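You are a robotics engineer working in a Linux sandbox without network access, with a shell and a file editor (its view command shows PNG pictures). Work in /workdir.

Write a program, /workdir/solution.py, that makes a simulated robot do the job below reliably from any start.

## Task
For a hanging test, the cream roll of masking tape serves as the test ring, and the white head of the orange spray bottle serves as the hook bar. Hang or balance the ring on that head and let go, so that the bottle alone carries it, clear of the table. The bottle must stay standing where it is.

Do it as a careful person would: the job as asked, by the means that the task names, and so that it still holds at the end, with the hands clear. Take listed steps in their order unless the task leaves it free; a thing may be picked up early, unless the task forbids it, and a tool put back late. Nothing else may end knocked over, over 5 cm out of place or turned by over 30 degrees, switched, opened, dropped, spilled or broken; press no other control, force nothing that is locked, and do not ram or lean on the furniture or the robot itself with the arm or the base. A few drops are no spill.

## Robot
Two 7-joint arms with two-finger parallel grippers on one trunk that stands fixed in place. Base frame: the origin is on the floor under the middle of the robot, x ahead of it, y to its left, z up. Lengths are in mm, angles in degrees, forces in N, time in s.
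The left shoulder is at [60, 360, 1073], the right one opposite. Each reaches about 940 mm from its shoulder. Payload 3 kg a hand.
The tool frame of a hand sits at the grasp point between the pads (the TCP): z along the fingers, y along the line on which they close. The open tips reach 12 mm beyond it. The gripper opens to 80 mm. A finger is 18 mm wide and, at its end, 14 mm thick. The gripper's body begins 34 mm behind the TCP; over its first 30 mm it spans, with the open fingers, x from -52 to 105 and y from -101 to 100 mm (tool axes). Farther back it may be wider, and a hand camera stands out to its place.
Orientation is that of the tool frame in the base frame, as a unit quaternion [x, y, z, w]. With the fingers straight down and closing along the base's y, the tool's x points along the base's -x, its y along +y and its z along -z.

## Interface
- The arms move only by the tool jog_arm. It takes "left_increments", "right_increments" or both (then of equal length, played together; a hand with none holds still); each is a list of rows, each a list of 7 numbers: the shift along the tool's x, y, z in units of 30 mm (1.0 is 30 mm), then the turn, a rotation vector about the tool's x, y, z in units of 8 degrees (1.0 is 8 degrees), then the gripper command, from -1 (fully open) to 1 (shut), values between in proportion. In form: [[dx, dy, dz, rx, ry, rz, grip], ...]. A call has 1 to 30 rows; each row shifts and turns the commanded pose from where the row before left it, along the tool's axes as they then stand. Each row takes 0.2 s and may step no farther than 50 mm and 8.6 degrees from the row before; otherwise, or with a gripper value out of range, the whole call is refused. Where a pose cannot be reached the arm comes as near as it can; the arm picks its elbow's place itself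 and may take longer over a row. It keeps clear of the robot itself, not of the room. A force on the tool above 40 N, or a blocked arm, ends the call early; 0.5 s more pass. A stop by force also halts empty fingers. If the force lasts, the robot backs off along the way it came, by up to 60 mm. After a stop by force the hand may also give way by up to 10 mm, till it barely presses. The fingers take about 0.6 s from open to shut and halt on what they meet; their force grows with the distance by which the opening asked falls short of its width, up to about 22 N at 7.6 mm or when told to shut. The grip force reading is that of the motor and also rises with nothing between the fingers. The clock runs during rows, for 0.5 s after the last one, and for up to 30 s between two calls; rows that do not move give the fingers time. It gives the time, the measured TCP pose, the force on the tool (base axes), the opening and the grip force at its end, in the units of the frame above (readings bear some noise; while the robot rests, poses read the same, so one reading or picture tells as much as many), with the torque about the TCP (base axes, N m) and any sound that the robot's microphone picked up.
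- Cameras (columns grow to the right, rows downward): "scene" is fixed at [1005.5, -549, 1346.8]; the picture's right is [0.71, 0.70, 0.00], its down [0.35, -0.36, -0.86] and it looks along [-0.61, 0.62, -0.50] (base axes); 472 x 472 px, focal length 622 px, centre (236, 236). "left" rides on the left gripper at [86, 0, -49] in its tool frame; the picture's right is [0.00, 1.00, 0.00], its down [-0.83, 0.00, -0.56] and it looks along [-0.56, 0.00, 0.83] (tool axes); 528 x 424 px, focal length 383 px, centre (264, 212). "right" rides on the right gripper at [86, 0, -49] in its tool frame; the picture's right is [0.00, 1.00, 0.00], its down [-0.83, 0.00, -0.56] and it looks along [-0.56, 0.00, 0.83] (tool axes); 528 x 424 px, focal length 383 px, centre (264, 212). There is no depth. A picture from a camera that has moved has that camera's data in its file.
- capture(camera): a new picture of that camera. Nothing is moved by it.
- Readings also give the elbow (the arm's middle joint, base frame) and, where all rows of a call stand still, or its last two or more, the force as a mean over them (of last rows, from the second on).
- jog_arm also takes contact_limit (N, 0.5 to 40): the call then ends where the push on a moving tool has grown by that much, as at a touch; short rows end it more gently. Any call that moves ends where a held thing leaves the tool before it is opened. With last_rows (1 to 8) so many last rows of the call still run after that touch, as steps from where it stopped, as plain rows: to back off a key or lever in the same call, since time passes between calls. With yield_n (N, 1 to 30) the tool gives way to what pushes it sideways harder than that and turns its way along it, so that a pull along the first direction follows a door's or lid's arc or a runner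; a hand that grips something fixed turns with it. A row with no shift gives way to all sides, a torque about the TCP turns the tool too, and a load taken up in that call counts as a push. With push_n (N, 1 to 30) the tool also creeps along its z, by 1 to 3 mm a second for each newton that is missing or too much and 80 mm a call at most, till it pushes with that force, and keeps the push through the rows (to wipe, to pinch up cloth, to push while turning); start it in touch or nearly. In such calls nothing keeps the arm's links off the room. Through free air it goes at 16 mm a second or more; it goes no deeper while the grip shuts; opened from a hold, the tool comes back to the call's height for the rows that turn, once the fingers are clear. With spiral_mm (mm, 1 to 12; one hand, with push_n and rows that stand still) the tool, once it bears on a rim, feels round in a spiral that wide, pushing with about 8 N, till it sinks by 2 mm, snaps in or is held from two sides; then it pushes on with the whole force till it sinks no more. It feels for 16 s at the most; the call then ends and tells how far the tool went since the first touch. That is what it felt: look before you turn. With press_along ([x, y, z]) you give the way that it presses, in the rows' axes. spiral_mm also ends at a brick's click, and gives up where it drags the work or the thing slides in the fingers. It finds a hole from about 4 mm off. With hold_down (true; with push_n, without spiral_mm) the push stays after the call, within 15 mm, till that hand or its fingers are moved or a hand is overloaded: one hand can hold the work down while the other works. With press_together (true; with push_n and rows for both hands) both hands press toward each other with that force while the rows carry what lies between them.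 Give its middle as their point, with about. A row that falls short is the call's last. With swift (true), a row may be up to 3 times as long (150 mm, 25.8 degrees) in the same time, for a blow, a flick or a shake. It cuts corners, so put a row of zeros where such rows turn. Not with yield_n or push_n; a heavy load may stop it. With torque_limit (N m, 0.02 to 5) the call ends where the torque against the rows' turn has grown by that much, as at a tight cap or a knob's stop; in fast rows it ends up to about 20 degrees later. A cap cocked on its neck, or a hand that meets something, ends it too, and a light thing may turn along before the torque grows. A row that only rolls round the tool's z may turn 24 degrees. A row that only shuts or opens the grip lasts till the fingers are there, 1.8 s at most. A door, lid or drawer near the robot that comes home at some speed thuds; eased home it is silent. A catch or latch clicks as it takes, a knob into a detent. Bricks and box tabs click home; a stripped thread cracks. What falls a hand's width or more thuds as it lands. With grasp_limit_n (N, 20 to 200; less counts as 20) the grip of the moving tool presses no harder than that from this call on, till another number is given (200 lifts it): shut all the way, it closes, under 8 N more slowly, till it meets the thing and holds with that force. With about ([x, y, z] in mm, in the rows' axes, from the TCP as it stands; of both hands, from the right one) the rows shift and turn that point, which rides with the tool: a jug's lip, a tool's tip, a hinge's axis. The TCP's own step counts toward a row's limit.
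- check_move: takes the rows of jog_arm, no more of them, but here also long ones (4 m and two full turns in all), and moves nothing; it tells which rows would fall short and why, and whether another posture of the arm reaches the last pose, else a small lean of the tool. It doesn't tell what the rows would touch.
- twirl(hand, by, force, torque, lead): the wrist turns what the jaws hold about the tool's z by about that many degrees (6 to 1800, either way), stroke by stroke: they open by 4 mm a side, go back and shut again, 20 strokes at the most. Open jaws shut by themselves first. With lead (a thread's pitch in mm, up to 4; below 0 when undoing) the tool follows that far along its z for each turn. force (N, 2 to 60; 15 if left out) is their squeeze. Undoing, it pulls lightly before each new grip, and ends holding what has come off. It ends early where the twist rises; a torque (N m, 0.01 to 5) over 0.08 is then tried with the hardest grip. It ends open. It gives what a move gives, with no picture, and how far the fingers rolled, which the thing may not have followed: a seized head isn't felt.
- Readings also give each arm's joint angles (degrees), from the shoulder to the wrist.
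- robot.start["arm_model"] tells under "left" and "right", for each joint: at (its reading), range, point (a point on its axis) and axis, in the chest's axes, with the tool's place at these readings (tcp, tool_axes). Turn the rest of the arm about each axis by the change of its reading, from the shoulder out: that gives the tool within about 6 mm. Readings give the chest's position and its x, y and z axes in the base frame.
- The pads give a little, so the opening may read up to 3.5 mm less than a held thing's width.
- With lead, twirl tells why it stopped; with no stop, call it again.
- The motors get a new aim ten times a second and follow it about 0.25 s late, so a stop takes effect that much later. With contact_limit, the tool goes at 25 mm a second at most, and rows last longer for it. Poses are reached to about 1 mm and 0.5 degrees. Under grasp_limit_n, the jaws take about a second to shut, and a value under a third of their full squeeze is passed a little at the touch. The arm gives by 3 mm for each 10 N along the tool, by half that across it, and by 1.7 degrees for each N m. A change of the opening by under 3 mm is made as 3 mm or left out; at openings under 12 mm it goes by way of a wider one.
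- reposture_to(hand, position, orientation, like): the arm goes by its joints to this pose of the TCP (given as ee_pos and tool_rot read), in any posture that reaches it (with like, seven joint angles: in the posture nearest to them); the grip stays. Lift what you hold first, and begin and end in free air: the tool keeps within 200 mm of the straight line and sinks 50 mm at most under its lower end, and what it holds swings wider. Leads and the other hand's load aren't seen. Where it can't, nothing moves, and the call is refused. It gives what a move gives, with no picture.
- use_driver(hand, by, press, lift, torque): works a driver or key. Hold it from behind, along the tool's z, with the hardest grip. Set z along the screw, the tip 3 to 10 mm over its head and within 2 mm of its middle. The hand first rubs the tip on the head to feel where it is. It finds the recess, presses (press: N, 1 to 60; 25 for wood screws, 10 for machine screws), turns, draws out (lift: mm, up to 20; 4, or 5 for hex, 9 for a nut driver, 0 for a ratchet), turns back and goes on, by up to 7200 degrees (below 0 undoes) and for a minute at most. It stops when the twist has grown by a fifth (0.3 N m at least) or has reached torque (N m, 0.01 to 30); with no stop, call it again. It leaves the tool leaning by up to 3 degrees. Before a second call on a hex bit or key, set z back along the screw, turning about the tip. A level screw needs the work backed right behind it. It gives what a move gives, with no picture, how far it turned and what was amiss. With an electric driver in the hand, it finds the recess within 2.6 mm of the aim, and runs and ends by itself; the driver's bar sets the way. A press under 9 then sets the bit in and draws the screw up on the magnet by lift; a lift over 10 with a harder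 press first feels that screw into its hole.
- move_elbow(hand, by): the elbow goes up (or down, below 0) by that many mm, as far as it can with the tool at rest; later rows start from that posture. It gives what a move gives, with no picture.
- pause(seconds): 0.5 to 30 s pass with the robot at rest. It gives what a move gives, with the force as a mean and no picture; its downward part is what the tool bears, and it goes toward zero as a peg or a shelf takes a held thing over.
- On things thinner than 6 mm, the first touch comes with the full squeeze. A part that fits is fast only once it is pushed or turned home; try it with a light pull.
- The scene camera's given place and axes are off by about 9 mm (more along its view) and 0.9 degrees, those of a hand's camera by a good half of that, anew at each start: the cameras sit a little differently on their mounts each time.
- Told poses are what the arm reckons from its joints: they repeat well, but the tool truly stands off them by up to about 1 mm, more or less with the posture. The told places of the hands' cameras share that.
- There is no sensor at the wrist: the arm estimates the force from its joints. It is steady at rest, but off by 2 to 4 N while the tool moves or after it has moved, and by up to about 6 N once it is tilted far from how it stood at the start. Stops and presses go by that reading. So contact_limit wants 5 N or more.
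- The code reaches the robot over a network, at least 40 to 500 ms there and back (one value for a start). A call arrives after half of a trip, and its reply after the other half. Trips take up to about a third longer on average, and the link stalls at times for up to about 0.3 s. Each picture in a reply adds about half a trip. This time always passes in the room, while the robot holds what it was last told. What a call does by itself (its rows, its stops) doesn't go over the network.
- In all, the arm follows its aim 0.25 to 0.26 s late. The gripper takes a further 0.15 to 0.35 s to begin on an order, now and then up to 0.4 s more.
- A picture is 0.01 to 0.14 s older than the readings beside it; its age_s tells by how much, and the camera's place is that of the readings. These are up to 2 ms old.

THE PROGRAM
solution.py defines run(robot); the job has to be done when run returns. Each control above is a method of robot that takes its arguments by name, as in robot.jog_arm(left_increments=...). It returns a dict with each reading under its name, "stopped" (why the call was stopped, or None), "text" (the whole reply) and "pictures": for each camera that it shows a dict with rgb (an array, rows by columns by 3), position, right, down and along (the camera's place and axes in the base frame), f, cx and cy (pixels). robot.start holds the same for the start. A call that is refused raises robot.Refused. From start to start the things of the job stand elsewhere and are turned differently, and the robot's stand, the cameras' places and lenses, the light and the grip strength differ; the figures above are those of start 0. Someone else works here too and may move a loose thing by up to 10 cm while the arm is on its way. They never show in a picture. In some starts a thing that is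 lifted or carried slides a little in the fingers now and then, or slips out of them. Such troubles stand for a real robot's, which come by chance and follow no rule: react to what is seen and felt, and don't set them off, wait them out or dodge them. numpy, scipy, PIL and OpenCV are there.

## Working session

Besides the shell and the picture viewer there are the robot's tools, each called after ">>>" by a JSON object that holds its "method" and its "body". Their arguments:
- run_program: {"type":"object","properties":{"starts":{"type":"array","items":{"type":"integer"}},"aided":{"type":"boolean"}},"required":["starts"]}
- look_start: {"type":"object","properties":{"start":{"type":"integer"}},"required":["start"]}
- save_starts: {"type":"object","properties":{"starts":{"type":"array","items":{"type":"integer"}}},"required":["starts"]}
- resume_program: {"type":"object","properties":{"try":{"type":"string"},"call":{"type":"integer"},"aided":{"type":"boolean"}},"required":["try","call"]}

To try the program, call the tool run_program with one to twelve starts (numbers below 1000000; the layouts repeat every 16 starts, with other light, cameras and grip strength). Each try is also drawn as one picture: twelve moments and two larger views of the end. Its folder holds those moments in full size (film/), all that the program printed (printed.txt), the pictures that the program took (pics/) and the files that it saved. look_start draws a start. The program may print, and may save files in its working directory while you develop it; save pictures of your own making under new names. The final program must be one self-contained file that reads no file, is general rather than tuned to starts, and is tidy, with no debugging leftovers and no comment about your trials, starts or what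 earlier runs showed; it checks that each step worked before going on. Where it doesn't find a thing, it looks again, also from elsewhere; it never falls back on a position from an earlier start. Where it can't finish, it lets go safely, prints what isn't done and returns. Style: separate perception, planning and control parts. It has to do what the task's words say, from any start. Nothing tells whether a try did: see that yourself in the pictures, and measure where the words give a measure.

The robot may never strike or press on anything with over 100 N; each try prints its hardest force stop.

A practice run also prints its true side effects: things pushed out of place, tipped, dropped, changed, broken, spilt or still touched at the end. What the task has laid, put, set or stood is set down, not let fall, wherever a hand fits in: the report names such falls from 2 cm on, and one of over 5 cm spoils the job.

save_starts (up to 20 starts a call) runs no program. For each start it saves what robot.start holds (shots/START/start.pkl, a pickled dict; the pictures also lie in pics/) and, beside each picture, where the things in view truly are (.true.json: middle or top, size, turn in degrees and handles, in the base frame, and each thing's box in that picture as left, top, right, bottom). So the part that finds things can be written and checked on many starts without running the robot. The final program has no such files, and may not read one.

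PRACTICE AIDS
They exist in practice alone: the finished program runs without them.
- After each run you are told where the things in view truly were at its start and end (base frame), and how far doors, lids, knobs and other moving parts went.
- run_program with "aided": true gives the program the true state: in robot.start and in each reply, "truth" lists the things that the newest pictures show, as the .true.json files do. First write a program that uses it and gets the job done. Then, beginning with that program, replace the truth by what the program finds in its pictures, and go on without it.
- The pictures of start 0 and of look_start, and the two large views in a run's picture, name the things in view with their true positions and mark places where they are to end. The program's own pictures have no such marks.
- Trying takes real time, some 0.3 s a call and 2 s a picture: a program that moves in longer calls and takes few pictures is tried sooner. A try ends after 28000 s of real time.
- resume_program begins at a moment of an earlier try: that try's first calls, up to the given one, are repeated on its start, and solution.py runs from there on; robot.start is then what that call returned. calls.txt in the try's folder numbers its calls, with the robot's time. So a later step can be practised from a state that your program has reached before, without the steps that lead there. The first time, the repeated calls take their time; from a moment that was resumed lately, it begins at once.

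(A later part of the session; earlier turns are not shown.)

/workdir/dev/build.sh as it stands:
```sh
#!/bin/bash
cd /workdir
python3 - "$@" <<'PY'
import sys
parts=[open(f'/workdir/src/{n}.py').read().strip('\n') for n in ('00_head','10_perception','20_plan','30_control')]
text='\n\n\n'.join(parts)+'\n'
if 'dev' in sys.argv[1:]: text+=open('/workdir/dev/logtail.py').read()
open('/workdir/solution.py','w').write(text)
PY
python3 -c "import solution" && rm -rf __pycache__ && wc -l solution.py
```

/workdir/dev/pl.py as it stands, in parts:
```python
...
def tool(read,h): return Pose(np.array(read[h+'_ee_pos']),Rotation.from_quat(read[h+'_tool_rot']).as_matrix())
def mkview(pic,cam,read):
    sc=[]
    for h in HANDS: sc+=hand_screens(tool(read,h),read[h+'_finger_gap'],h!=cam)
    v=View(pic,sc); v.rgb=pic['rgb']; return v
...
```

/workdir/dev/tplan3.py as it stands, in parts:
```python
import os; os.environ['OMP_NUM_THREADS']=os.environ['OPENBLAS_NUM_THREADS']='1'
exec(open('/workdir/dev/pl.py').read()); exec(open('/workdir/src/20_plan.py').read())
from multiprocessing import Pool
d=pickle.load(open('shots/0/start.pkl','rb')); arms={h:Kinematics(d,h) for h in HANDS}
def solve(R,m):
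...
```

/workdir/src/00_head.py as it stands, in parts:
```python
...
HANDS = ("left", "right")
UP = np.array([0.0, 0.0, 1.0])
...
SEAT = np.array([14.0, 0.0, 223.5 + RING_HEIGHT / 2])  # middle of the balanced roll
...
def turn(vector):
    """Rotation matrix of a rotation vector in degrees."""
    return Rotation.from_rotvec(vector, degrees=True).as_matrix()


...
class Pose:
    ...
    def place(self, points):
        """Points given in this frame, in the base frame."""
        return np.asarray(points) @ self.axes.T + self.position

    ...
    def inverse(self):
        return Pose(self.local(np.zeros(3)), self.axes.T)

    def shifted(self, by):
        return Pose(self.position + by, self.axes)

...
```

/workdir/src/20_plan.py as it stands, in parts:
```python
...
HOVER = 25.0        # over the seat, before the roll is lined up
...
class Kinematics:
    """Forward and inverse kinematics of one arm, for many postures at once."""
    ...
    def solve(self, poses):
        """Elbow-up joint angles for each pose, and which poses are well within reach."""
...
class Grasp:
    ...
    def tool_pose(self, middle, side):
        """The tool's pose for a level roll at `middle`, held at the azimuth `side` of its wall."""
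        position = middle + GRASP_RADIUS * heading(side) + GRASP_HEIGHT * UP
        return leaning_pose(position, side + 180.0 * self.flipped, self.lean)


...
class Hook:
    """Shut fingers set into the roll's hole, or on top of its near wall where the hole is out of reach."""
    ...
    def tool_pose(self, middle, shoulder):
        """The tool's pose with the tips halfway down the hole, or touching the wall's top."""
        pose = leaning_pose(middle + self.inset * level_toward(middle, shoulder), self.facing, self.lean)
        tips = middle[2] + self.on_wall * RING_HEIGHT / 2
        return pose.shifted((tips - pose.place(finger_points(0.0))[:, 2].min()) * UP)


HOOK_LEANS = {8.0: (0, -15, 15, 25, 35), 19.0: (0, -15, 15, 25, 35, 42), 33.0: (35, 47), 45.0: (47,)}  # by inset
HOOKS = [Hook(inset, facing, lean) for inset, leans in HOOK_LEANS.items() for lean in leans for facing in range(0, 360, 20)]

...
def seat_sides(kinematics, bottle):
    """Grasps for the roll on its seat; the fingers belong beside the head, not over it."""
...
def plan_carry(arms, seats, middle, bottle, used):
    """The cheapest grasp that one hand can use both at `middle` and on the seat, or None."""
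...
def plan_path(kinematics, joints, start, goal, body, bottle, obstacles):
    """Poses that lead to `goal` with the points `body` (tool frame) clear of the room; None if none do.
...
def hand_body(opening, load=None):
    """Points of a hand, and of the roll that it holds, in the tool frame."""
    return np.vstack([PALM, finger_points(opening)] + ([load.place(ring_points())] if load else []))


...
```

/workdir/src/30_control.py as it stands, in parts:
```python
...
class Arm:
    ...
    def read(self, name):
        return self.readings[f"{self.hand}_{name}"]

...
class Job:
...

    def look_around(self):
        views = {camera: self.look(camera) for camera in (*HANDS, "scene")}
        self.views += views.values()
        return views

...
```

>>> {"method": "resume_program", "body": {"try": "013_start44", "call": 20, "aided": true}}

```text
start 44: the program ran to its end; ended at 158 s after 93 calls; force stops 0; side effects: none; picture: runs/016_start44/film.png
truly, at the start (base frame, mm): masking tape middle [750.0, 50.0, 762.0], turned -90.0 degrees; small spray bottle middle [735.0, -142.0, 862.0], turned -90.0 degrees; small spray bottle trigger middle [735.0, -111.0, 930.0], turned to -0.0 degrees (shut 0.0, open 20.0)
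truly, at the end (base frame, mm): masking tape middle [754.0, 74.0, 762.0], turned -86.0 degrees; small spray bottle middle [735.0, -142.0, 862.0], turned -90.0 degrees; small spray bottle trigger middle [735.0, -111.0, 930.0], turned to -0.0 degrees (shut 0.0, open 20.0); left notepad cover middle [1121.0, 225.0, 755.0], turned to -0.0 degrees (shut 0.0, open 182.0); yellow notepad middle [1120.0, 226.0, 752.0], turned -49.0 degrees
truly, parts that move: small spray bottle trigger turns from 0 (shut) to 20 (open) degrees: -0 at the start, -0 to -0 on the way, -0 at the end; left notepad cover turns from 0 (shut) to 182 (open) degrees: -0 at the start, -0 to -0 on the way, -0 at the end; right notepad cover turns from 0 (shut) to 182 (open) degrees: -0 at the start, -0 to -0 on the way, -0 at the end
43 47 0 0 6 ring [827.  49. 762.] touch True tip r 43.6 z 775.9 [1.7, -3.7, 1.3] at touch [0. 0. 0.] hand [-7.7  3.2 -0.2] ring [0. 0. 0.] [2.1, -3.2, 6.4] None
43 35 0 0 8 ring [827.  49. 762.] touch True tip r 43.4 z 775.9 [1.4, -2.1, -0.2] at touch [0. 0. 0.] hand [-6.3  2.6 -0.3] ring [-6.  2.  0.] [2.5, -1.4, 8.5] None
43 47 0 0 10 ring [821.  51. 762.] touch True tip r 42.0 z 775.7 [1.1, -2.8, 1.6] at touch [0. 0. 0.] hand [-7.9  3.5 -0.2] ring [-1.  0.  0.] [1.0, -3.3, 7.5] None
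43 40 15 60 8 ring [820.  51. 762.] touch True tip r 42.3 z 775.7 [-0.6, -1.0, 0.7] at touch [1. 0. 0.] hand [-7.8  2.5 -0.6] ring [-8.  2.  1.] [3.8, -1.7, 7.2] None
43 40 -15 60 8 ring [813.  53. 762.] touch True tip r 42.9 z 775.8 [1.7, -2.3, 1.7] at touch [0. 0. 0.] hand [-7.3  2.2 -0.3] ring [-7.  2.  1.] [1.3, -3.6, 5.3] None
43 40 15 60 12 ring [806.  55. 762.] touch True tip r 42.3 z 775.6 [0.5, -0.6, 0.0] at touch [0. 0. 0.] hand [-6.2  2.5 -0.6] ring [-5.  2.  1.] [3.6, -3.5, 13.4] None
43 40 0 60 8 ring [800.  57. 762.] touch True tip r 42.2 z 775.5 [0.8, -2.1, 0.9] at touch [1. 0. 0.] hand [-8.2  1.7 -0.1] ring [-7.  2.  0.] [2.4, -2.1, 7.6] None
43 35 0 0 12 ring [793.  59. 762.] touch True tip r 42.6 z 775.9 [1.0, -2.9, 1.3] at touch [1. 0. 0.] hand [-7.2  1.5 -0.4] ring [-7.  2.  0.] [4.2, -4.3, 10.7] None
43 25 0 0 8 ring [787.  61. 762.] touch True tip r 43.0 z 776.0 [0.3, -2.1, 1.4] at touch [0. 0. 0.] hand [-8.5  3.1 -0.3] ring [-8.  3.  0.] [0.6, -1.7, 5.9] None
43 35 0 0 8 ring [779.  64. 762.] touch True tip r 42.5 z 775.7 [1.8, -0.7, 0.1] at touch [ 1. -1.  0.] hand [-6.7  3.3 -0.1] ring [-6.  3.  0.] [4.8, -4.0, 8.7] None
43 47 0 0 8 ring [773.  66. 762.] touch True tip r 42.3 z 775.7 [2.4, -1.4, 2.5] at touch [1. 0. 0.] hand [-7.9  3.7  0. ] ring [-5.  2.  0.] [3.1, -3.4, 6.9] None
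36 47 0 0 8 ring [769.  68. 762.] touch True tip r 36.0 z 775.5 [2.4, -3.7, 0.7] at touch [0. 0. 0.] hand [-6.7  2.8 -0.1] ring [-7.  2.  0.] [3.1, -3.5, 8.2] None
31 47 0 0 8 ring [762.  71. 762.] touch True tip r 30.5 z 770.6 [2.1, -2.9, 1.6] at touch [0. 0. 0.] hand [-7.1  3.   0.2] ring [-7.  2.  0.] [4.9, -2.5, 7.3] None
```

```bash
cd /workdir && python3 - <<'EOF'
def sub(path, old, new):
    s=open(path).read(); assert s.count(old)==1,(path,old,s.count(old)); open(path,'w').write(s.replace(old,new))
P='src/20_plan.py'
sub(P,'''HOOK_LEANS = {8.0: (0, -15, 15, 25, 35), 19.0: (0, -15, 15, 25, 35, 42), 33.0: (35, 47), 45.0: (47,)}  # by inset
HOOKS = [Hook(inset, facing, lean) for inset, leans in HOOK_LEANS.items() for lean in leans for facing in range(0, 360, 20)]''',
'''# Leant farther than 40 degrees, the fingers bear on their smooth sides and slide off the roll.
HOOKS = [Hook(inset, facing, lean)
         for insets, leans in (((8.0, 19.0), (0, -15, 15, 25, 35, 40)), ((33.0, 41.0, 49.0), (39,)))
         for inset, lean, facing in itertools.product(insets, leans, range(0, 360, 20))]''')
EOF
dev/build.sh dev
```

```text
1348 solution.py
```

>>> {"method": "run_program", "body": {"starts": [48,49,51,52,53,54,55,56,57,58,59,60], "aided": true}}

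```text
start 48: the program ran to its end; ended at 79 s after 37 calls; force stops 0; side effects: none; picture: runs/017_start48/film.png
truly, at the start (base frame, mm): masking tape middle [700.0, 0.0, 762.0], turned -90.0 degrees; small spray bottle middle [685.0, -192.0, 862.0], turned -90.0 degrees; small spray bottle trigger middle [685.0, -161.0, 930.0], turned to -0.0 degrees (shut 0.0, open 20.0)
truly, at the end (base frame, mm): masking tape middle [685.0, -185.0, 984.0], turned -37.0 degrees; small spray bottle middle [685.0, -191.0, 862.0], turned -90.0 degrees; small spray bottle trigger middle [685.0, -161.0, 930.0], turned to -0.0 degrees (shut 0.0, open 20.0)
truly, parts that move: small spray bottle trigger turns from 0 (shut) to 20 (open) degrees: -0 at the start, -0 to -0 on the way, -0 at the end; left notepad cover turns from 0 (shut) to 182 (open) degrees: -0 at the start, -0 to -0 on the way, -0 at the end
0s ring [695.   -6.  770.3] bottle [ 680.1 -204.1  757.8] Carry right Grasp(flipped=False, lean=0)  
  52s gauge [ 3.9  7.  25. ] tilt [ 1.1 -0.4] true [ 6.5  7.  27. ] t0
  56s gauge [ 2.7 -0.4 -0. ] tilt [0.8 0.1] true [2.5 0.  0. ] t0
  62s gauge [ 0.2  0.1 -0. ] tilt [0.3 0.8] true [0.5 0.  0. ] t1
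  64s gauge [ 0.5 -0.4 -0. ] tilt [0.1 0. ] true [0.5 0.  0. ] t1
Done: the roll rests on the bottle's head.
end 78s true [0.5 0.  0. ] t1

start 49: the program ran to its end; ended at 136 s after 65 calls; force stops 0; side effects: none; picture: runs/017_start49/film.png
truly, at the start (base frame, mm): masking tape middle [900.0, 50.0, 762.0], turned -90.0 degrees; small spray bottle middle [885.0, -142.0, 862.0], turned -90.0 degrees; small spray bottle trigger middle [885.0, -111.0, 930.0], turned to -0.0 degrees (shut 0.0, open 20.0)
truly, at the end (base frame, mm): masking tape middle [885.0, -139.0, 984.0], turned -65.0 degrees; small spray bottle middle [885.0, -142.0, 862.0], turned -90.0 degrees; small spray bottle trigger middle [885.0, -111.0, 930.0], turned to -0.0 degrees (shut 0.0, open 20.0)
truly, parts that move: small spray bottle trigger turns from 0 (shut) to 20 (open) degrees: -0 at the start, -0 to -0 on the way, -0 at the end; left notepad cover turns from 0 (shut) to 182 (open) degrees: -0 at the start, -0 to -0 on the way, -0 at the end; right notepad cover turns from 0 (shut) to 182 (open) degrees: -0 at the start, -0 to -0 on the way, -0 at the end
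0s ring [898.4  48.9 772.6] bottle [ 884.4 -155.5  760.1] Pull left  Hook(inset=19.0, facing=260, lean=35) [-123.9  -14.9   -0. ]
39s ring [791.1  31.8 772.6] bottle [ 884.4 -155.5  760.1] Carry right Grasp(flipped=False, lean=-20)  
Trying again: the roll slipped out of the fingers
71s ring [788.4  21.  762.9] bottle [ 887.4 -146.2  750.4] Carry right Grasp(flipped=False, lean=-20)  
  114s gauge [ 6.7 -0.7 13.8] tilt [-0.5 -1.8] true [ 4.5 -1.  12. ] t2
  118s gauge [-2.5  0.4  0. ] tilt [-1.3  0.7] true [-2.5  1.   0. ] t2
  121s gauge [-1.4 -0.6  0. ] tilt [-0.8  0.8] true [-0.5  0.   0. ] t1
  123s gauge [-2.2 -0.3  0. ] tilt [-1.2 -0.4] true [-2.5  0.   0. ] t2
Done: the roll rests on the bottle's head.
end 136s true [-2.5  0.   0. ] t2

start 51: the program ran to its end; ended at 130 s after 59 calls; force stops 0; side effects: none; picture: runs/017_start51/film.png
truly, at the start (base frame, mm): masking tape middle [850.0, 100.0, 762.0], turned -90.0 degrees; small spray bottle middle [835.0, -92.0, 862.0], turned -90.0 degrees; small spray bottle trigger middle [835.0, -61.0, 930.0], turned to -0.0 degrees (shut 0.0, open 20.0)
truly, at the end (base frame, mm): masking tape middle [836.0, -93.0, 982.0], turned -91.0 degrees; small spray bottle middle [835.0, -91.0, 862.0], turned -90.0 degrees; small spray bottle trigger middle [835.0, -61.0, 930.0], turned to -0.0 degrees (shut 0.0, open 20.0)
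truly, parts that move: small spray bottle trigger turns from 0 (shut) to 20 (open) degrees: -0 at the start, -0 to -0 on the way, -0 at the end; left notepad cover turns from 0 (shut) to 182 (open) degrees: -0 at the start, -0 to -0 on the way, -0 at the end; right notepad cover turns from 0 (shut) to 182 (open) degrees: -0 at the start, -0 to -0 on the way, -0 at the end
0s ring [851.9 105.3 763.9] bottle [837.9 -95.3 751.4] Pull left  Hook(inset=8.0, facing=60, lean=-15) [-83.6 -14.6  -0. ]
32s ring [857.8 168.1 763.9] bottle [837.9 -95.3 751.4] Pull left  Hook(inset=8.0, facing=80, lean=-15) [ -89.2 -105.6   -0. ]
62s ring [777.6  85.4 763.9] bottle [837.9 -95.3 751.4] Carry right Grasp(flipped=False, lean=-10)  
  103s gauge [-1.7 -5.2 25. ] tilt [ 0.7 -0.1] true [ 1.5 -6.  28. ] t0
  107s gauge [ 3.6 -0.1  0. ] tilt [0.4 0.4] true [2.5 0.  1. ] t0
  112s gauge [-0.7 -0.7  0. ] tilt [0.5 0.7] true [-1.5 -1.   1. ] t1
  114s gauge [-3.2 -0.9  0. ] tilt [-3.2 -1.4] true [-7.5 -1.  -2. ] t4
Done: the roll rests on the bottle's head.
end 129s true [-7.5 -1.  -2. ] t4

start 52: the program ran to its end; ended at 52 s after 31 calls; force stops 0; side effects: none; picture: runs/017_start52/film.png
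truly, at the start (base frame, mm): masking tape middle [800.0, 150.0, 762.0], turned -90.0 degrees; small spray bottle middle [785.0, -42.0, 862.0], turned -90.0 degrees; small spray bottle trigger middle [785.0, -11.0, 930.0], turned to -0.0 degrees (shut 0.0, open 20.0)
truly, at the end (base frame, mm): masking tape middle [785.0, -35.0, 984.0], turned -136.0 degrees; small spray bottle middle [785.0, -42.0, 862.0], turned -90.0 degrees; small spray bottle trigger middle [785.0, -11.0, 930.0], turned to -0.0 degrees (shut 0.0, open 20.0)
truly, parts that move: small spray bottle trigger turns from 0 (shut) to 20 (open) degrees: -0 at the start, -0 to -0 on the way, -0 at the end
0s ring [799.9 149.8 754.8] bottle [792.3 -52.7 742.3] Carry left Grasp(flipped=True, lean=-10)  
  33s gauge [ 6.9  2.9 25. ] tilt [-1.   0.1] true [ 7.5  3.  26. ] t0
  37s gauge [-0.  -0.7  0. ] tilt [-1.3  0.8] true [0.5 0.  0. ] t1
  38s gauge [-1.1 -0.7  0. ] tilt [-1.7  0.4] true [1.5 0.  0. ] t1
Done: the roll rests on the bottle's head.
end 52s true [1.5 0.  0. ] t1

start 53: the program ran to its end; ended at 67 s after 37 calls; force stops 0; side effects: none; picture: runs/017_start53/film.png
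truly, at the start (base frame, mm): masking tape middle [750.0, 50.0, 762.0], turned -90.0 degrees; small spray bottle middle [735.0, -142.0, 862.0], turned -90.0 degrees; small spray bottle trigger middle [735.0, -111.0, 930.0], turned to -0.0 degrees (shut 0.0, open 20.0)
truly, at the end (base frame, mm): masking tape middle [736.0, -134.0, 984.0], turned -75.0 degrees; small spray bottle middle [735.0, -142.0, 862.0], turned -90.0 degrees; small spray bottle trigger middle [735.0, -111.0, 930.0], turned to -0.0 degrees (shut 0.0, open 20.0)
truly, parts that move: small spray bottle trigger turns from 0 (shut) to 20 (open) degrees: -0 at the start, -0 to -0 on the way, -0 at the end; left notepad cover turns from 0 (shut) to 182 (open) degrees: -0 at the start, -0 to -0 on the way, -0 at the end
0s ring [744.7  49.8 768.4] bottle [ 722.1 -151.   755.9] Carry right Grasp(flipped=False, lean=0)  
  45s gauge [ 3.5 -0.1 25. ] tilt [ 1.  -0.3] true [ 9.5  0.  28. ] t0
  48s gauge [ 3.7 -0.6  0. ] tilt [1.3 0.1] true [ 5.5 -1.   0. ] t0
  53s gauge [ 0.8 -0.5  0. ] tilt [1. 1.] true [2.5 0.  0. ] t1
  55s gauge [ 1.  -0.7  0. ] tilt [ 1.  -0.2] true [ 2.5 -1.   0. ] t1
Done: the roll rests on the bottle's head.
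end 67s true [ 2.5 -1.   0. ] t1

start 54: the program ran to its end; ended at 126 s after 69 calls; force stops 0; side effects: none; picture: runs/017_start54/film.png
truly, at the start (base frame, mm): masking tape middle [750.0, 100.0, 762.0], turned -90.0 degrees; small spray bottle middle [735.0, -92.0, 862.0], turned -90.0 degrees; small spray bottle trigger middle [735.0, -61.0, 930.0], turned to -0.0 degrees (shut 0.0, open 20.0)
truly, at the end (base frame, mm): masking tape middle [736.0, -93.0, 982.0], turned -30.0 degrees; small spray bottle middle [735.0, -92.0, 862.0], turned -90.0 degrees; small spray bottle trigger middle [735.0, -61.0, 930.0], turned to -0.0 degrees (shut 0.0, open 20.0)
truly, parts that move: small spray bottle trigger turns from 0 (shut) to 20 (open) degrees: -0 at the start, -0 to -0 on the way, -0 at the end
0s ring [741.6 102.4 769. ] bottle [734.3 -95.3 756.5] Carry left Grasp(flipped=True, lean=0)  
Trying again: the fingers missed the roll's wall
36s ring [749.9  55.4 769. ] bottle [ 729.5 -101.7  756.5] Carry left Grasp(flipped=True, lean=-10)  
Trying again: the roll slipped out of the fingers
68s ring [674.7  63.9 762.2] bottle [ 729.4 -100.9  749.7] Carry right Grasp(flipped=False, lean=0)  
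  105s gauge [10.6 -0.8 25. ] tilt [0.3 0.3] true [11.5 -1.  27. ] t0
  108s gauge [2.3 0.4 0. ] tilt [0.3 0.6] true [0.5 0.  0. ] t1
  113s gauge [ 1.1 -0.8  0. ] tilt [-0.2  1.2] true [-0.5 -1.   0. ] t1
  114s gauge [-3.8 -0.4 -0.8] tilt [-2.9 -0.3] true [-6.5 -1.  -2. ] t4
Done: the roll rests on the bottle's head.
end 126s true [-6.5 -1.  -2. ] t4

start 55: the program ran to its end; ended at 91 s after 50 calls; force stops 0; side effects: none; picture: runs/017_start55/film.png
truly, at the start (base frame, mm): masking tape middle [750.0, 200.0, 762.0], turned -90.0 degrees; small spray bottle middle [735.0, 8.0, 862.0], turned -90.0 degrees; small spray bottle trigger middle [735.0, 39.0, 930.0], turned to -0.0 degrees (shut 0.0, open 20.0)
truly, at the end (base frame, mm): masking tape middle [735.0, 15.0, 984.0], turned -162.0 degrees; small spray bottle middle [735.0, 8.0, 862.0], turned -90.0 degrees; small spray bottle trigger middle [735.0, 39.0, 930.0], turned to -0.0 degrees (shut 0.0, open 20.0)
truly, parts that move: small spray bottle trigger turns from 0 (shut) to 20 (open) degrees: -0 at the start, -0 to -0 on the way, -0 at the end; left notepad cover turns from 0 (shut) to 182 (open) degrees: -0 at the start, -0 to -0 on the way, -0 at the end; right notepad cover turns from 0 (shut) to 182 (open) degrees: -0 at the start, -0 to -0 on the way, -0 at the end
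0s ring [747.6 198.6 766.1] bottle [730.3  -1.5 753.6] Carry left Grasp(flipped=True, lean=0)  
Trying again: the roll is no longer between the fingers
35s ring [768.6 263.4 766.1] bottle [724.2  -6.5 753.6] Carry left Grasp(flipped=True, lean=0)  
  67s gauge [-7.4 11.3 25. ] tilt [-1.  -0.6] true [-9.5 12.  28. ] t1
  71s gauge [-3.5  0.1  0. ] tilt [-1.4 -0.1] true [-2.5  0.   0. ] t0
  75s gauge [ 0.5 -0.3  0. ] tilt [-1.7  0.5] true [1.5 0.  0. ] t1
  77s gauge [ 0.2 -0.5  0. ] tilt [-1.7 -0.2] true [1.5 0.  0. ] t1
Done: the roll rests on the bottle's head.
end 91s true [1.5 0.  0. ] t1

start 56: the program ran to its end; ended at 196 s after 108 calls; force stops 0; side effects: none; picture: runs/017_start56/film.png
truly, at the start (base frame, mm): masking tape middle [750.0, 100.0, 762.0], turned -90.0 degrees; small spray bottle middle [735.0, -92.0, 862.0], turned -90.0 degrees; small spray bottle trigger middle [735.0, -61.0, 930.0], turned to -0.0 degrees (shut 0.0, open 20.0)
truly, at the end (base frame, mm): masking tape middle [735.0, -89.0, 983.0], turned -55.0 degrees; small spray bottle middle [735.0, -92.0, 862.0], turned -90.0 degrees; small spray bottle trigger middle [735.0, -61.0, 930.0], turned to -0.0 degrees (shut 0.0, open 20.0)
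truly, parts that move: small spray bottle trigger turns from 0 (shut) to 20 (open) degrees: -0 at the start, -0 to -0 on the way, -0 at the end; right notepad cover turns from 0 (shut) to 182 (open) degrees: -0 at the start, -0 to -0 on the way, -0 at the end; left notepad cover turns from 0 (shut) to 182 (open) degrees: -0 at the start, -0 to -0 on the way, -0 at the end
0s ring [757.7  95.4 761.5] bottle [741.1 -97.8 749. ] Carry left Grasp(flipped=True, lean=0)  
Trying again: the roll is no longer between the fingers
30s ring [843.7  66.7 761.5] bottle [731.6 -93.5 749. ] Carry left Grasp(flipped=True, lean=-10)  
Trying again: the roll slipped out of the fingers
61s ring [812.5  15.8 763.3] bottle [731.  -92.6 750.8] Carry left Grasp(flipped=True, lean=0)  
Trying again: the roll slipped out of the fingers
92s ring [675.6 103.8 763.1] bottle [731.5 -93.2 750.6] Carry right Grasp(flipped=False, lean=0)  
Trying again: the roll slipped out of the fingers
126s ring [582.  239.4 762.4] bottle [ 731.9 -108.9  749.9] Carry right Grasp(flipped=True, lean=0)  
  170s gauge [-0.  -2.9 23.8] tilt [1.8 0.7] true [-8.5 -6.  19. ] t1
  174s gauge [-5.4 -1.9  0. ] tilt [-3.9 -4.2] true [-8.5 -4.  -1. ] t7
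  177s gauge [-2.2 -1.2  0. ] tilt [0.3 1.9] true [-2.5 -1.   0. ] t2
  181s gauge [-0.4  0.3  0. ] tilt [0.6 2. ] true [-0.5  0.   0. ] t2
  183s gauge [-1.9  0.5  0. ] tilt [-0.3  0.5] true [-2.5  0.  -1. ] t2
Done: the roll rests on the bottle's head.
end 196s true [-2.5  0.  -1. ] t2

start 57: the program ran to its end; ended at 235 s after 126 calls; force stops 0; side effects: none; picture: runs/017_start57/film.png
truly, at the start (base frame, mm): masking tape middle [700.0, 150.0, 762.0], turned -90.0 degrees; small spray bottle middle [685.0, -42.0, 862.0], turned -90.0 degrees; small spray bottle trigger middle [685.0, -11.0, 930.0], turned to -0.0 degrees (shut 0.0, open 20.0)
truly, at the end (base frame, mm): masking tape middle [684.0, -43.0, 982.0], turned 175.0 degrees; small spray bottle middle [685.0, -41.0, 862.0], turned -90.0 degrees
truly, parts that move: small spray bottle trigger turns from 0 (shut) to 20 (open) degrees: -0 at the start, -0 to -0 on the way, -0 at the end; left notepad cover turns from 0 (shut) to 182 (open) degrees: -0 at the start, -0 to -0 on the way, -0 at the end; right notepad cover turns from 0 (shut) to 182 (open) degrees: -0 at the start, -0 to -0 on the way, -0 at the end
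0s ring [704.8 144.7 764.3] bottle [677.  -47.5 751.8] Carry left Grasp(flipped=True, lean=0)  
Trying again: the roll is no longer between the fingers
29s ring [712.8 225.6 764.3] bottle [677.5 -49.  751.8] Carry left Grasp(flipped=False, lean=0)  
Trying again: the roll slipped out of the fingers
62s ring [728.9 147.1 762.1] bottle [681.5 -57.9 749.6] Carry left Grasp(flipped=True, lean=0)  
Trying again: the roll slipped out of the fingers
93s ring [733.2 141.  762.4] bottle [677.3 -49.1 749.9] Carry left Grasp(flipped=False, lean=-10)  
Trying again: the roll slipped out of the fingers
127s ring [800.  209.  762.1] bottle [681.7 -57.8 749.6] Carry left Grasp(flipped=True, lean=10)  
Trying again: the roll slipped out of the fingers
157s ring [799.6 210.3 762.3] bottle [676.8 -49.1 749.8] Carry left Grasp(flipped=True, lean=-10)  
Trying again: the roll slipped out of the fingers
185s ring [810.5 205.7 762. ] bottle [677.2 -48.8 749.5] Carry left Grasp(flipped=False, lean=0)  
  216s gauge [-4.6  2.2 25. ] tilt [-0.3 -0.1] true [-5.5  2.  27. ] t1
  219s gauge [-0.7 -0.4  0. ] tilt [-0.8 -0.2] true [-1.5  0.   1. ] t0
  221s gauge [-10.6   0.8   0. ] tilt [-4.7 -0.2] true [-7.5  1.  -2. ] t4
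Done: the roll rests on the bottle's head.
end 235s true [-7.5  1.  -2. ] t4

start 58: the program ran to its end; ended at 53 s after 31 calls; force stops 0; side effects: none; picture: runs/017_start58/film.png
truly, at the start (base frame, mm): masking tape middle [750.0, 100.0, 762.0], turned -90.0 degrees; small spray bottle middle [735.0, -92.0, 862.0], turned -90.0 degrees; small spray bottle trigger middle [735.0, -61.0, 930.0], turned to -0.0 degrees (shut 0.0, open 20.0)
truly, at the end (base frame, mm): masking tape middle [735.0, -94.0, 981.0], turned -105.0 degrees; small spray bottle middle [735.0, -92.0, 862.0], turned -90.0 degrees; small spray bottle trigger middle [735.0, -61.0, 930.0], turned to -0.0 degrees (shut 0.0, open 20.0)
truly, parts that move: small spray bottle trigger turns from 0 (shut) to 20 (open) degrees: -0 at the start, -0 to -0 on the way, -0 at the end
0s ring [751.8  98.7 755.1] bottle [737.7 -96.9 742.6] Carry left Grasp(flipped=True, lean=0)  
  34s gauge [ 8.5  5.4 25. ] tilt [-1.1  0.2] true [ 6.5  6.  27. ] t0
  37s gauge [-1.2  0.1  0. ] tilt [-1.7  0.7] true [-0.5  0.   0. ] t1
  39s gauge [-13.   -0.5   0. ] tilt [-6.4  0.9] true [-7.5  0.  -3. ] t5
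Done: the roll rests on the bottle's head.
end 53s true [-7.5  0.  -3. ] t5

start 59: the program ran to its end; ended at 156 s after 68 calls; force stops 0; side effects: none; picture: runs/017_start59/film.png
truly, at the start (base frame, mm): masking tape middle [850.0, 0.0, 762.0], turned -90.0 degrees; small spray bottle middle [835.0, -192.0, 862.0], turned -90.0 degrees; small spray bottle trigger middle [835.0, -161.0, 930.0], turned to -0.0 degrees (shut 0.0, open 20.0)
truly, at the end (base frame, mm): masking tape middle [834.0, -193.0, 982.0], turned -116.0 degrees; small spray bottle middle [835.0, -192.0, 862.0], turned -90.0 degrees; small spray bottle trigger middle [835.0, -161.0, 930.0], turned to -0.0 degrees (shut 0.0, open 20.0)
truly, parts that move: small spray bottle trigger turns from 0 (shut) to 20 (open) degrees: -0 at the start, -0 to -0 on the way, -0 at the end; left notepad cover turns from 0 (shut) to 182 (open) degrees: -0 at the start, -0 to -0 on the way, -0 at the end; right notepad cover turns from 0 (shut) to 182 (open) degrees: -0 at the start, -0 to -0 on the way, -0 at the end
8s ring [849.8  -2.2 767.3] bottle [ 844.6 -205.2  754.8] Pull left  Hook(inset=8.0, facing=260, lean=35) [-84.7  -3.1  -0. ]
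44s ring [772.8  -3.8 767.3] bottle [ 844.6 -205.2  754.8] Carry right Grasp(flipped=False, lean=0)  
Trying again: the roll slipped out of the fingers
82s ring [796.9  -0.5 762.8] bottle [ 832.7 -196.6  750.3] Carry right Grasp(flipped=True, lean=0)  
  130s gauge [11.5  3.  14.7] tilt [-3.3 -7.8] true [ 5.5  4.  12. ] t9
  134s gauge [-3.  -1.5  0. ] tilt [-2.5  1.9] true [-6.5 -1.  -1. ] t4
  139s gauge [-0.8 -0.4  0. ] tilt [-2.4  2. ] true [-6.5  0.  -1. ] t4
  141s gauge [-2.6  0.1  0. ] tilt [-3.   1.1] true [-6.5  1.  -2. ] t4
Done: the roll rests on the bottle's head.
end 156s true [-6.5  1.  -2. ] t4

start 60: the program ran to its end; ended at 60 s after 33 calls; force stops 0; side effects: none; picture: runs/017_start60/film.png
truly, at the start (base frame, mm): masking tape middle [750.0, 50.0, 762.0], turned -90.0 degrees; small spray bottle middle [735.0, -142.0, 862.0], turned -90.0 degrees; small spray bottle trigger middle [735.0, -111.0, 930.0], turned to -0.0 degrees (shut 0.0, open 20.0)
truly, at the end (base frame, mm): masking tape middle [734.0, -137.0, 984.0], turned -78.0 degrees; small spray bottle middle [735.0, -141.0, 862.0], turned -90.0 degrees; small spray bottle trigger middle [735.0, -111.0, 930.0], turned to -0.0 degrees (shut 0.0, open 20.0)
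truly, parts that move: small spray bottle trigger turns from 0 (shut) to 20 (open) degrees: -0 at the start, -0 to -0 on the way, -0 at the end
0s ring [748.6  58.1 769.2] bottle [ 729.7 -143.9  756.7] Carry right Grasp(flipped=False, lean=0)  
  43s gauge [ 2.1 -3.3 25. ] tilt [ 0.8 -0.4] true [ 2.5 -3.  26. ] t0
  46s gauge [ 1.1 -0.3  0. ] tilt [0.6 0.2] true [-0.5  0.   0. ] t1
  47s gauge [ 0.6 -0.1  0. ] tilt [-0.1  1.4] true [-1.5  1.   0. ] t2
Done: the roll rests on the bottle's head.
end 60s true [-1.5  1.   0. ] t2
```

```bash
cd /workdir && cat > dev/t14.py <<'EOF'
exec(open('/workdir/dev/pl.py').read()); exec(open('/workdir/src/20_plan.py').read())
d=pickle.load(open('shots/0/start.pkl','rb')); arms={h:Kinematics(d,h) for h in HANDS}
for r in sorted(glob.glob('runs/01[237]*/log.pkl')):
    L=pickle.load(open(r,'rb'))
    for e,n in zip(L,L[1:]):
        if e['tag']=='pick' and n['tag']=='look_around' and n['read'][e['cam']+'_finger_gap']<2 and e['read'][e['cam']+'_ee_pos'][2]<780:
            h=e['cam']; R=np.array(e['truth']['masking tape']['centre']); load=tool(e['read'],h).inverse()@Pose(R); at=tool(n['read'],h)@load
            k=L.index(n); R2=np.array(L[k+2]['truth']['masking tape']['centre'])
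            print(r[5:-8],h,'from',R[:2],'hand stopped with ring at',at.position,'tilt %.0f'%at.tilt,'landed',R2,'dist %.0f'%np.linalg.norm((R2-at.position)[:2]))
B=Pose(np.array([735,-100.5,750.]),turn([0,0,90]))
for m in ([675,104],[750,100],[812,16],[582,239],[750,50]):
    m=np.array([*m,762.5]); c=plan_carry(arms,{h:seat_sides(k,B) for h,k in arms.items()},m,B,Counter()); k=arms[c.hand]
    g=c.grasp.tool_pose(m,c.pick_side); load=g.inverse()@Pose(m); hov=c.grasp.tool_pose(B.place(SEAT),c.seat_side).shifted(HOVER*UP); s=g.shifted(45*UP)
    P=plan_path(k,k.solve([s])[0][0],s,hov,hand_body(0.,load),B,[])
    print(m,c); print('  ',' '.join(f"{(p@load).position.astype(int)}t{(p@load).tilt:.0f}" for p in P[::2]))
EOF
python3 dev/t14.py
```

```text
Traceback (most recent call last):
  File "/workdir/dev/t14.py", line 8, in <module>
    k=L.index(n); R2=np.array(L[k+2]['truth']['masking tape']['centre'])
ValueError: The truth value of an array with more than one element is ambiguous. Use a.any() or a.all()
```

```bash
cd /workdir && sed -i 's/for e,n in zip(L,L\[1:\]):/for k,(e,n) in enumerate(zip(L,L[1:]),1):/; s/k=L.index(n); //' dev/t14.py && python3 dev/t14.py
```

```text
012_start37 right from [750.  50.] hand stopped with ring at [749.9  50.1 870.2] tilt 0 landed [743.  44. 762.] dist 9
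012_start37 right from [743.  44.] hand stopped with ring at [754.3  43.  906.6] tilt 1 landed [751.  49. 762.] dist 7
013_start40 left from [750. 100.] hand stopped with ring at [ 754.7   12.5 1026.6] tilt 0 landed [756.  50. 762.] dist 38
013_start41 left from [721. 201.] hand stopped with ring at [720.8 200.7 871. ] tilt 0 landed [717. 194. 762.] dist 8
013_start41 left from [717. 194.] hand stopped with ring at [716.3 194.6 870.6] tilt 0 landed [706. 196. 762.] dist 10
013_start50 left from [800. 150.] hand stopped with ring at [808.3 149.8 958.6] tilt 0 landed [812. 147. 762.] dist 5
013_start50 left from [806. 149.] hand stopped with ring at [816.2 150.  927.7] tilt 1 landed [817. 148. 762.] dist 2
013_start50 left from [817. 148.] hand stopped with ring at [816.8 148.5 869.5] tilt 0 landed [820. 151. 762.] dist 4
013_start50 left from [820. 151.] hand stopped with ring at [819.8 151.2 871. ] tilt 0 landed [818. 147. 762.] dist 5
013_start50 left from [818. 147.] hand stopped with ring at [817.7 147.  871.1] tilt 0 landed [818. 149. 762.] dist 2
013_start50 left from [818. 149.] hand stopped with ring at [825.7 148.9 985.5] tilt 0 landed [828. 146. 762.] dist 4
017_start49 right from [789.  33.] hand stopped with ring at [789.3  33.5 872. ] tilt 0 landed [790.  28. 762.] dist 6
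017_start54 left from [752.  48.] hand stopped with ring at [757.7  46.9 992.4] tilt 1 landed [676.  54. 762.] dist 82
017_start56 left from [844.  76.] hand stopped with ring at [ 788.3   -9.5 1082.1] tilt 0 landed [816.   7. 762.] dist 32
017_start56 left from [816.   7.] hand stopped with ring at [ 803.1   15.  1077.2] tilt 1 landed [683. 108. 762.] dist 152
017_start56 right from [683. 108.] hand stopped with ring at [694.1 108.2 971.6] tilt 1 landed [580. 233. 762.] dist 169
017_start57 left from [715. 233.] hand stopped with ring at [ 723.1  125.  1029.5] tilt 0 landed [728. 153. 762.] dist 28
017_start57 left from [728. 153.] hand stopped with ring at [739.4 153.6 892.7] tilt 1 landed [734. 148. 762.] dist 8
017_start57 left from [734. 148.] hand stopped with ring at [743.8 148.4 944.5] tilt 1 landed [795. 215. 762.] dist 84
017_start57 left from [795. 215.] hand stopped with ring at [ 793.7  210.1 1032.5] tilt 0 landed [799. 218. 762.] dist 10
017_start57 left from [799. 218.] hand stopped with ring at [798.9 218.2 871.2] tilt 0 landed [805. 211. 762.] dist 9
017_start59 right from [776.  -5.] hand stopped with ring at [786.9  -7.6 893. ] tilt 1 landed [790.  -3. 762.] dist 6
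[675.  104.  762.5] Carry(cost=np.float64(0.1315490585105997), hand='right', grasp=Grasp(flipped=False, lean=0), pick_side=135, seat_side=180.0)
   [678 106 835]t0 [682 110 891]t0 [682 110 948]t0 [ 678  106 1005]t0 [ 690   81 1031]t0 [ 715   34 1027]t0 [ 730  -13 1021]t0 [ 736  -62 1014]t0
[750.  100.  762.5] Carry(cost=np.float64(0.33903791155893376), hand='left', grasp=Grasp(flipped=True, lean=0), pick_side=210, seat_side=170.0)
   [754  98 835]t0 [759  96 891]t0 [759  96 948]t0 [ 754   98 1005]t0 [ 753   69 1030]t0 [ 752    6 1024]t0 [ 743  -55 1015]t0
[812.   16.  762.5] Carry(cost=np.float64(1.1103063217947242), hand='left', grasp=Grasp(flipped=True, lean=-10), pick_side=165, seat_side=180.0)
   [816  14 835]t0 [820  12 891]t0 [820  12 948]t0 [ 816   14 1005]t0 [ 799   -6 1029]t0 [ 770  -48 1020]t0 [ 735  -86 1011]t0
[582.  239.  762.5] Carry(cost=np.float64(0.19185979817097068), hand='right', grasp=Grasp(flipped=False, lean=0), pick_side=180, seat_side=180.0)
   [584 242 835]t0 [587 246 891]t0 [587 246 948]t0 [ 584  242 1005]t0 [ 601  217 1032]t0 [ 637  172 1030]t0 [ 667  123 1027]t0 [ 692   73 1023]t0 [ 712   20 1020]t0 [ 726  -32 1015]t0 [ 735  -86 1011]t0
[750.   50.  762.5] Carry(cost=np.float64(0.6350620352268681), hand='left', grasp=Grasp(flipped=True, lean=0), pick_side=150, seat_side=170.0)
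   [754  48 835]t0 [759  46 891]t0 [759  46 948]t0 [ 754   48 1005]t0 [ 751   26 1030]t0 [ 750  -19 1023]t0 [ 741  -64 1015]t0
```

```bash
cd /workdir; ls; ls src dev runs; cat dev/build.sh; wc -l src/*
```

```text
dev
pics
runs
shots
solution.py
src
start0
dev:
a.png
aided.py
b.png
build.sh
c.png
d.png
explore1.py
explore2.py
explore3.py
explore4.py
explore5.py
feat.py
lib.py
logsheet.py
logtail.py
mont.py
pl.py
rect.py
refine.py
sheet.py
showlog.py
sliptest.py
src_v1
t1.py
t10.py
t11.py
t12.py
t13.py
t14.py
t2.py
t3.py
t4.py
t5.py
t6.py
t7.py
t8.py
t9.py
tplan.py
tplan2.py
tplan3.py

runs:
002_start0
003_start0
004_start0
005_start0
006_start0
007_start0
008_start1
008_start2
008_start3
008_start5
009_start10
009_start11
009_start12
009_start13
009_start14
009_start15
009_start17
009_start4
009_start6
009_start7
009_start8
009_start9
010_start13
010_start15
011_start32
011_start33
011_start34
011_start35
012_start33
012_start34
012_start35
012_start36
012_start37
012_start38
013_start39
013_start40
013_start41
013_start42
013_start43
013_start44
013_start45
013_start46
013_start47
013_start48
013_start49
013_start50
014_start49
015_start49
016_start44
017_start48
017_start49
017_start51
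017_start52
017_start53
017_start54
017_start55
017_start56
017_start57
017_start58
017_start59
017_start60

src:
00_head.py
10_perception.py
20_plan.py
30_control.py
#!/bin/bash
cd /workdir
python3 - "$@" <<'PY'
import sys
parts=[open(f'/workdir/src/{n}.py').read().strip('\n') for n in ('00_head','10_perception','20_plan','30_control')]
text='\n\n\n'.join(parts)+'\n'
if 'dev' in sys.argv[1:]: text+=open('/workdir/dev/logtail.py').read()
open('/workdir/solution.py','w').write(text)
PY
python3 -c "import solution" && rm -rf __pycache__ && wc -l solution.py
  101 src/00_head.py
  380 src/10_perception.py
  414 src/20_plan.py
  411 src/30_control.py
 1306 total
```

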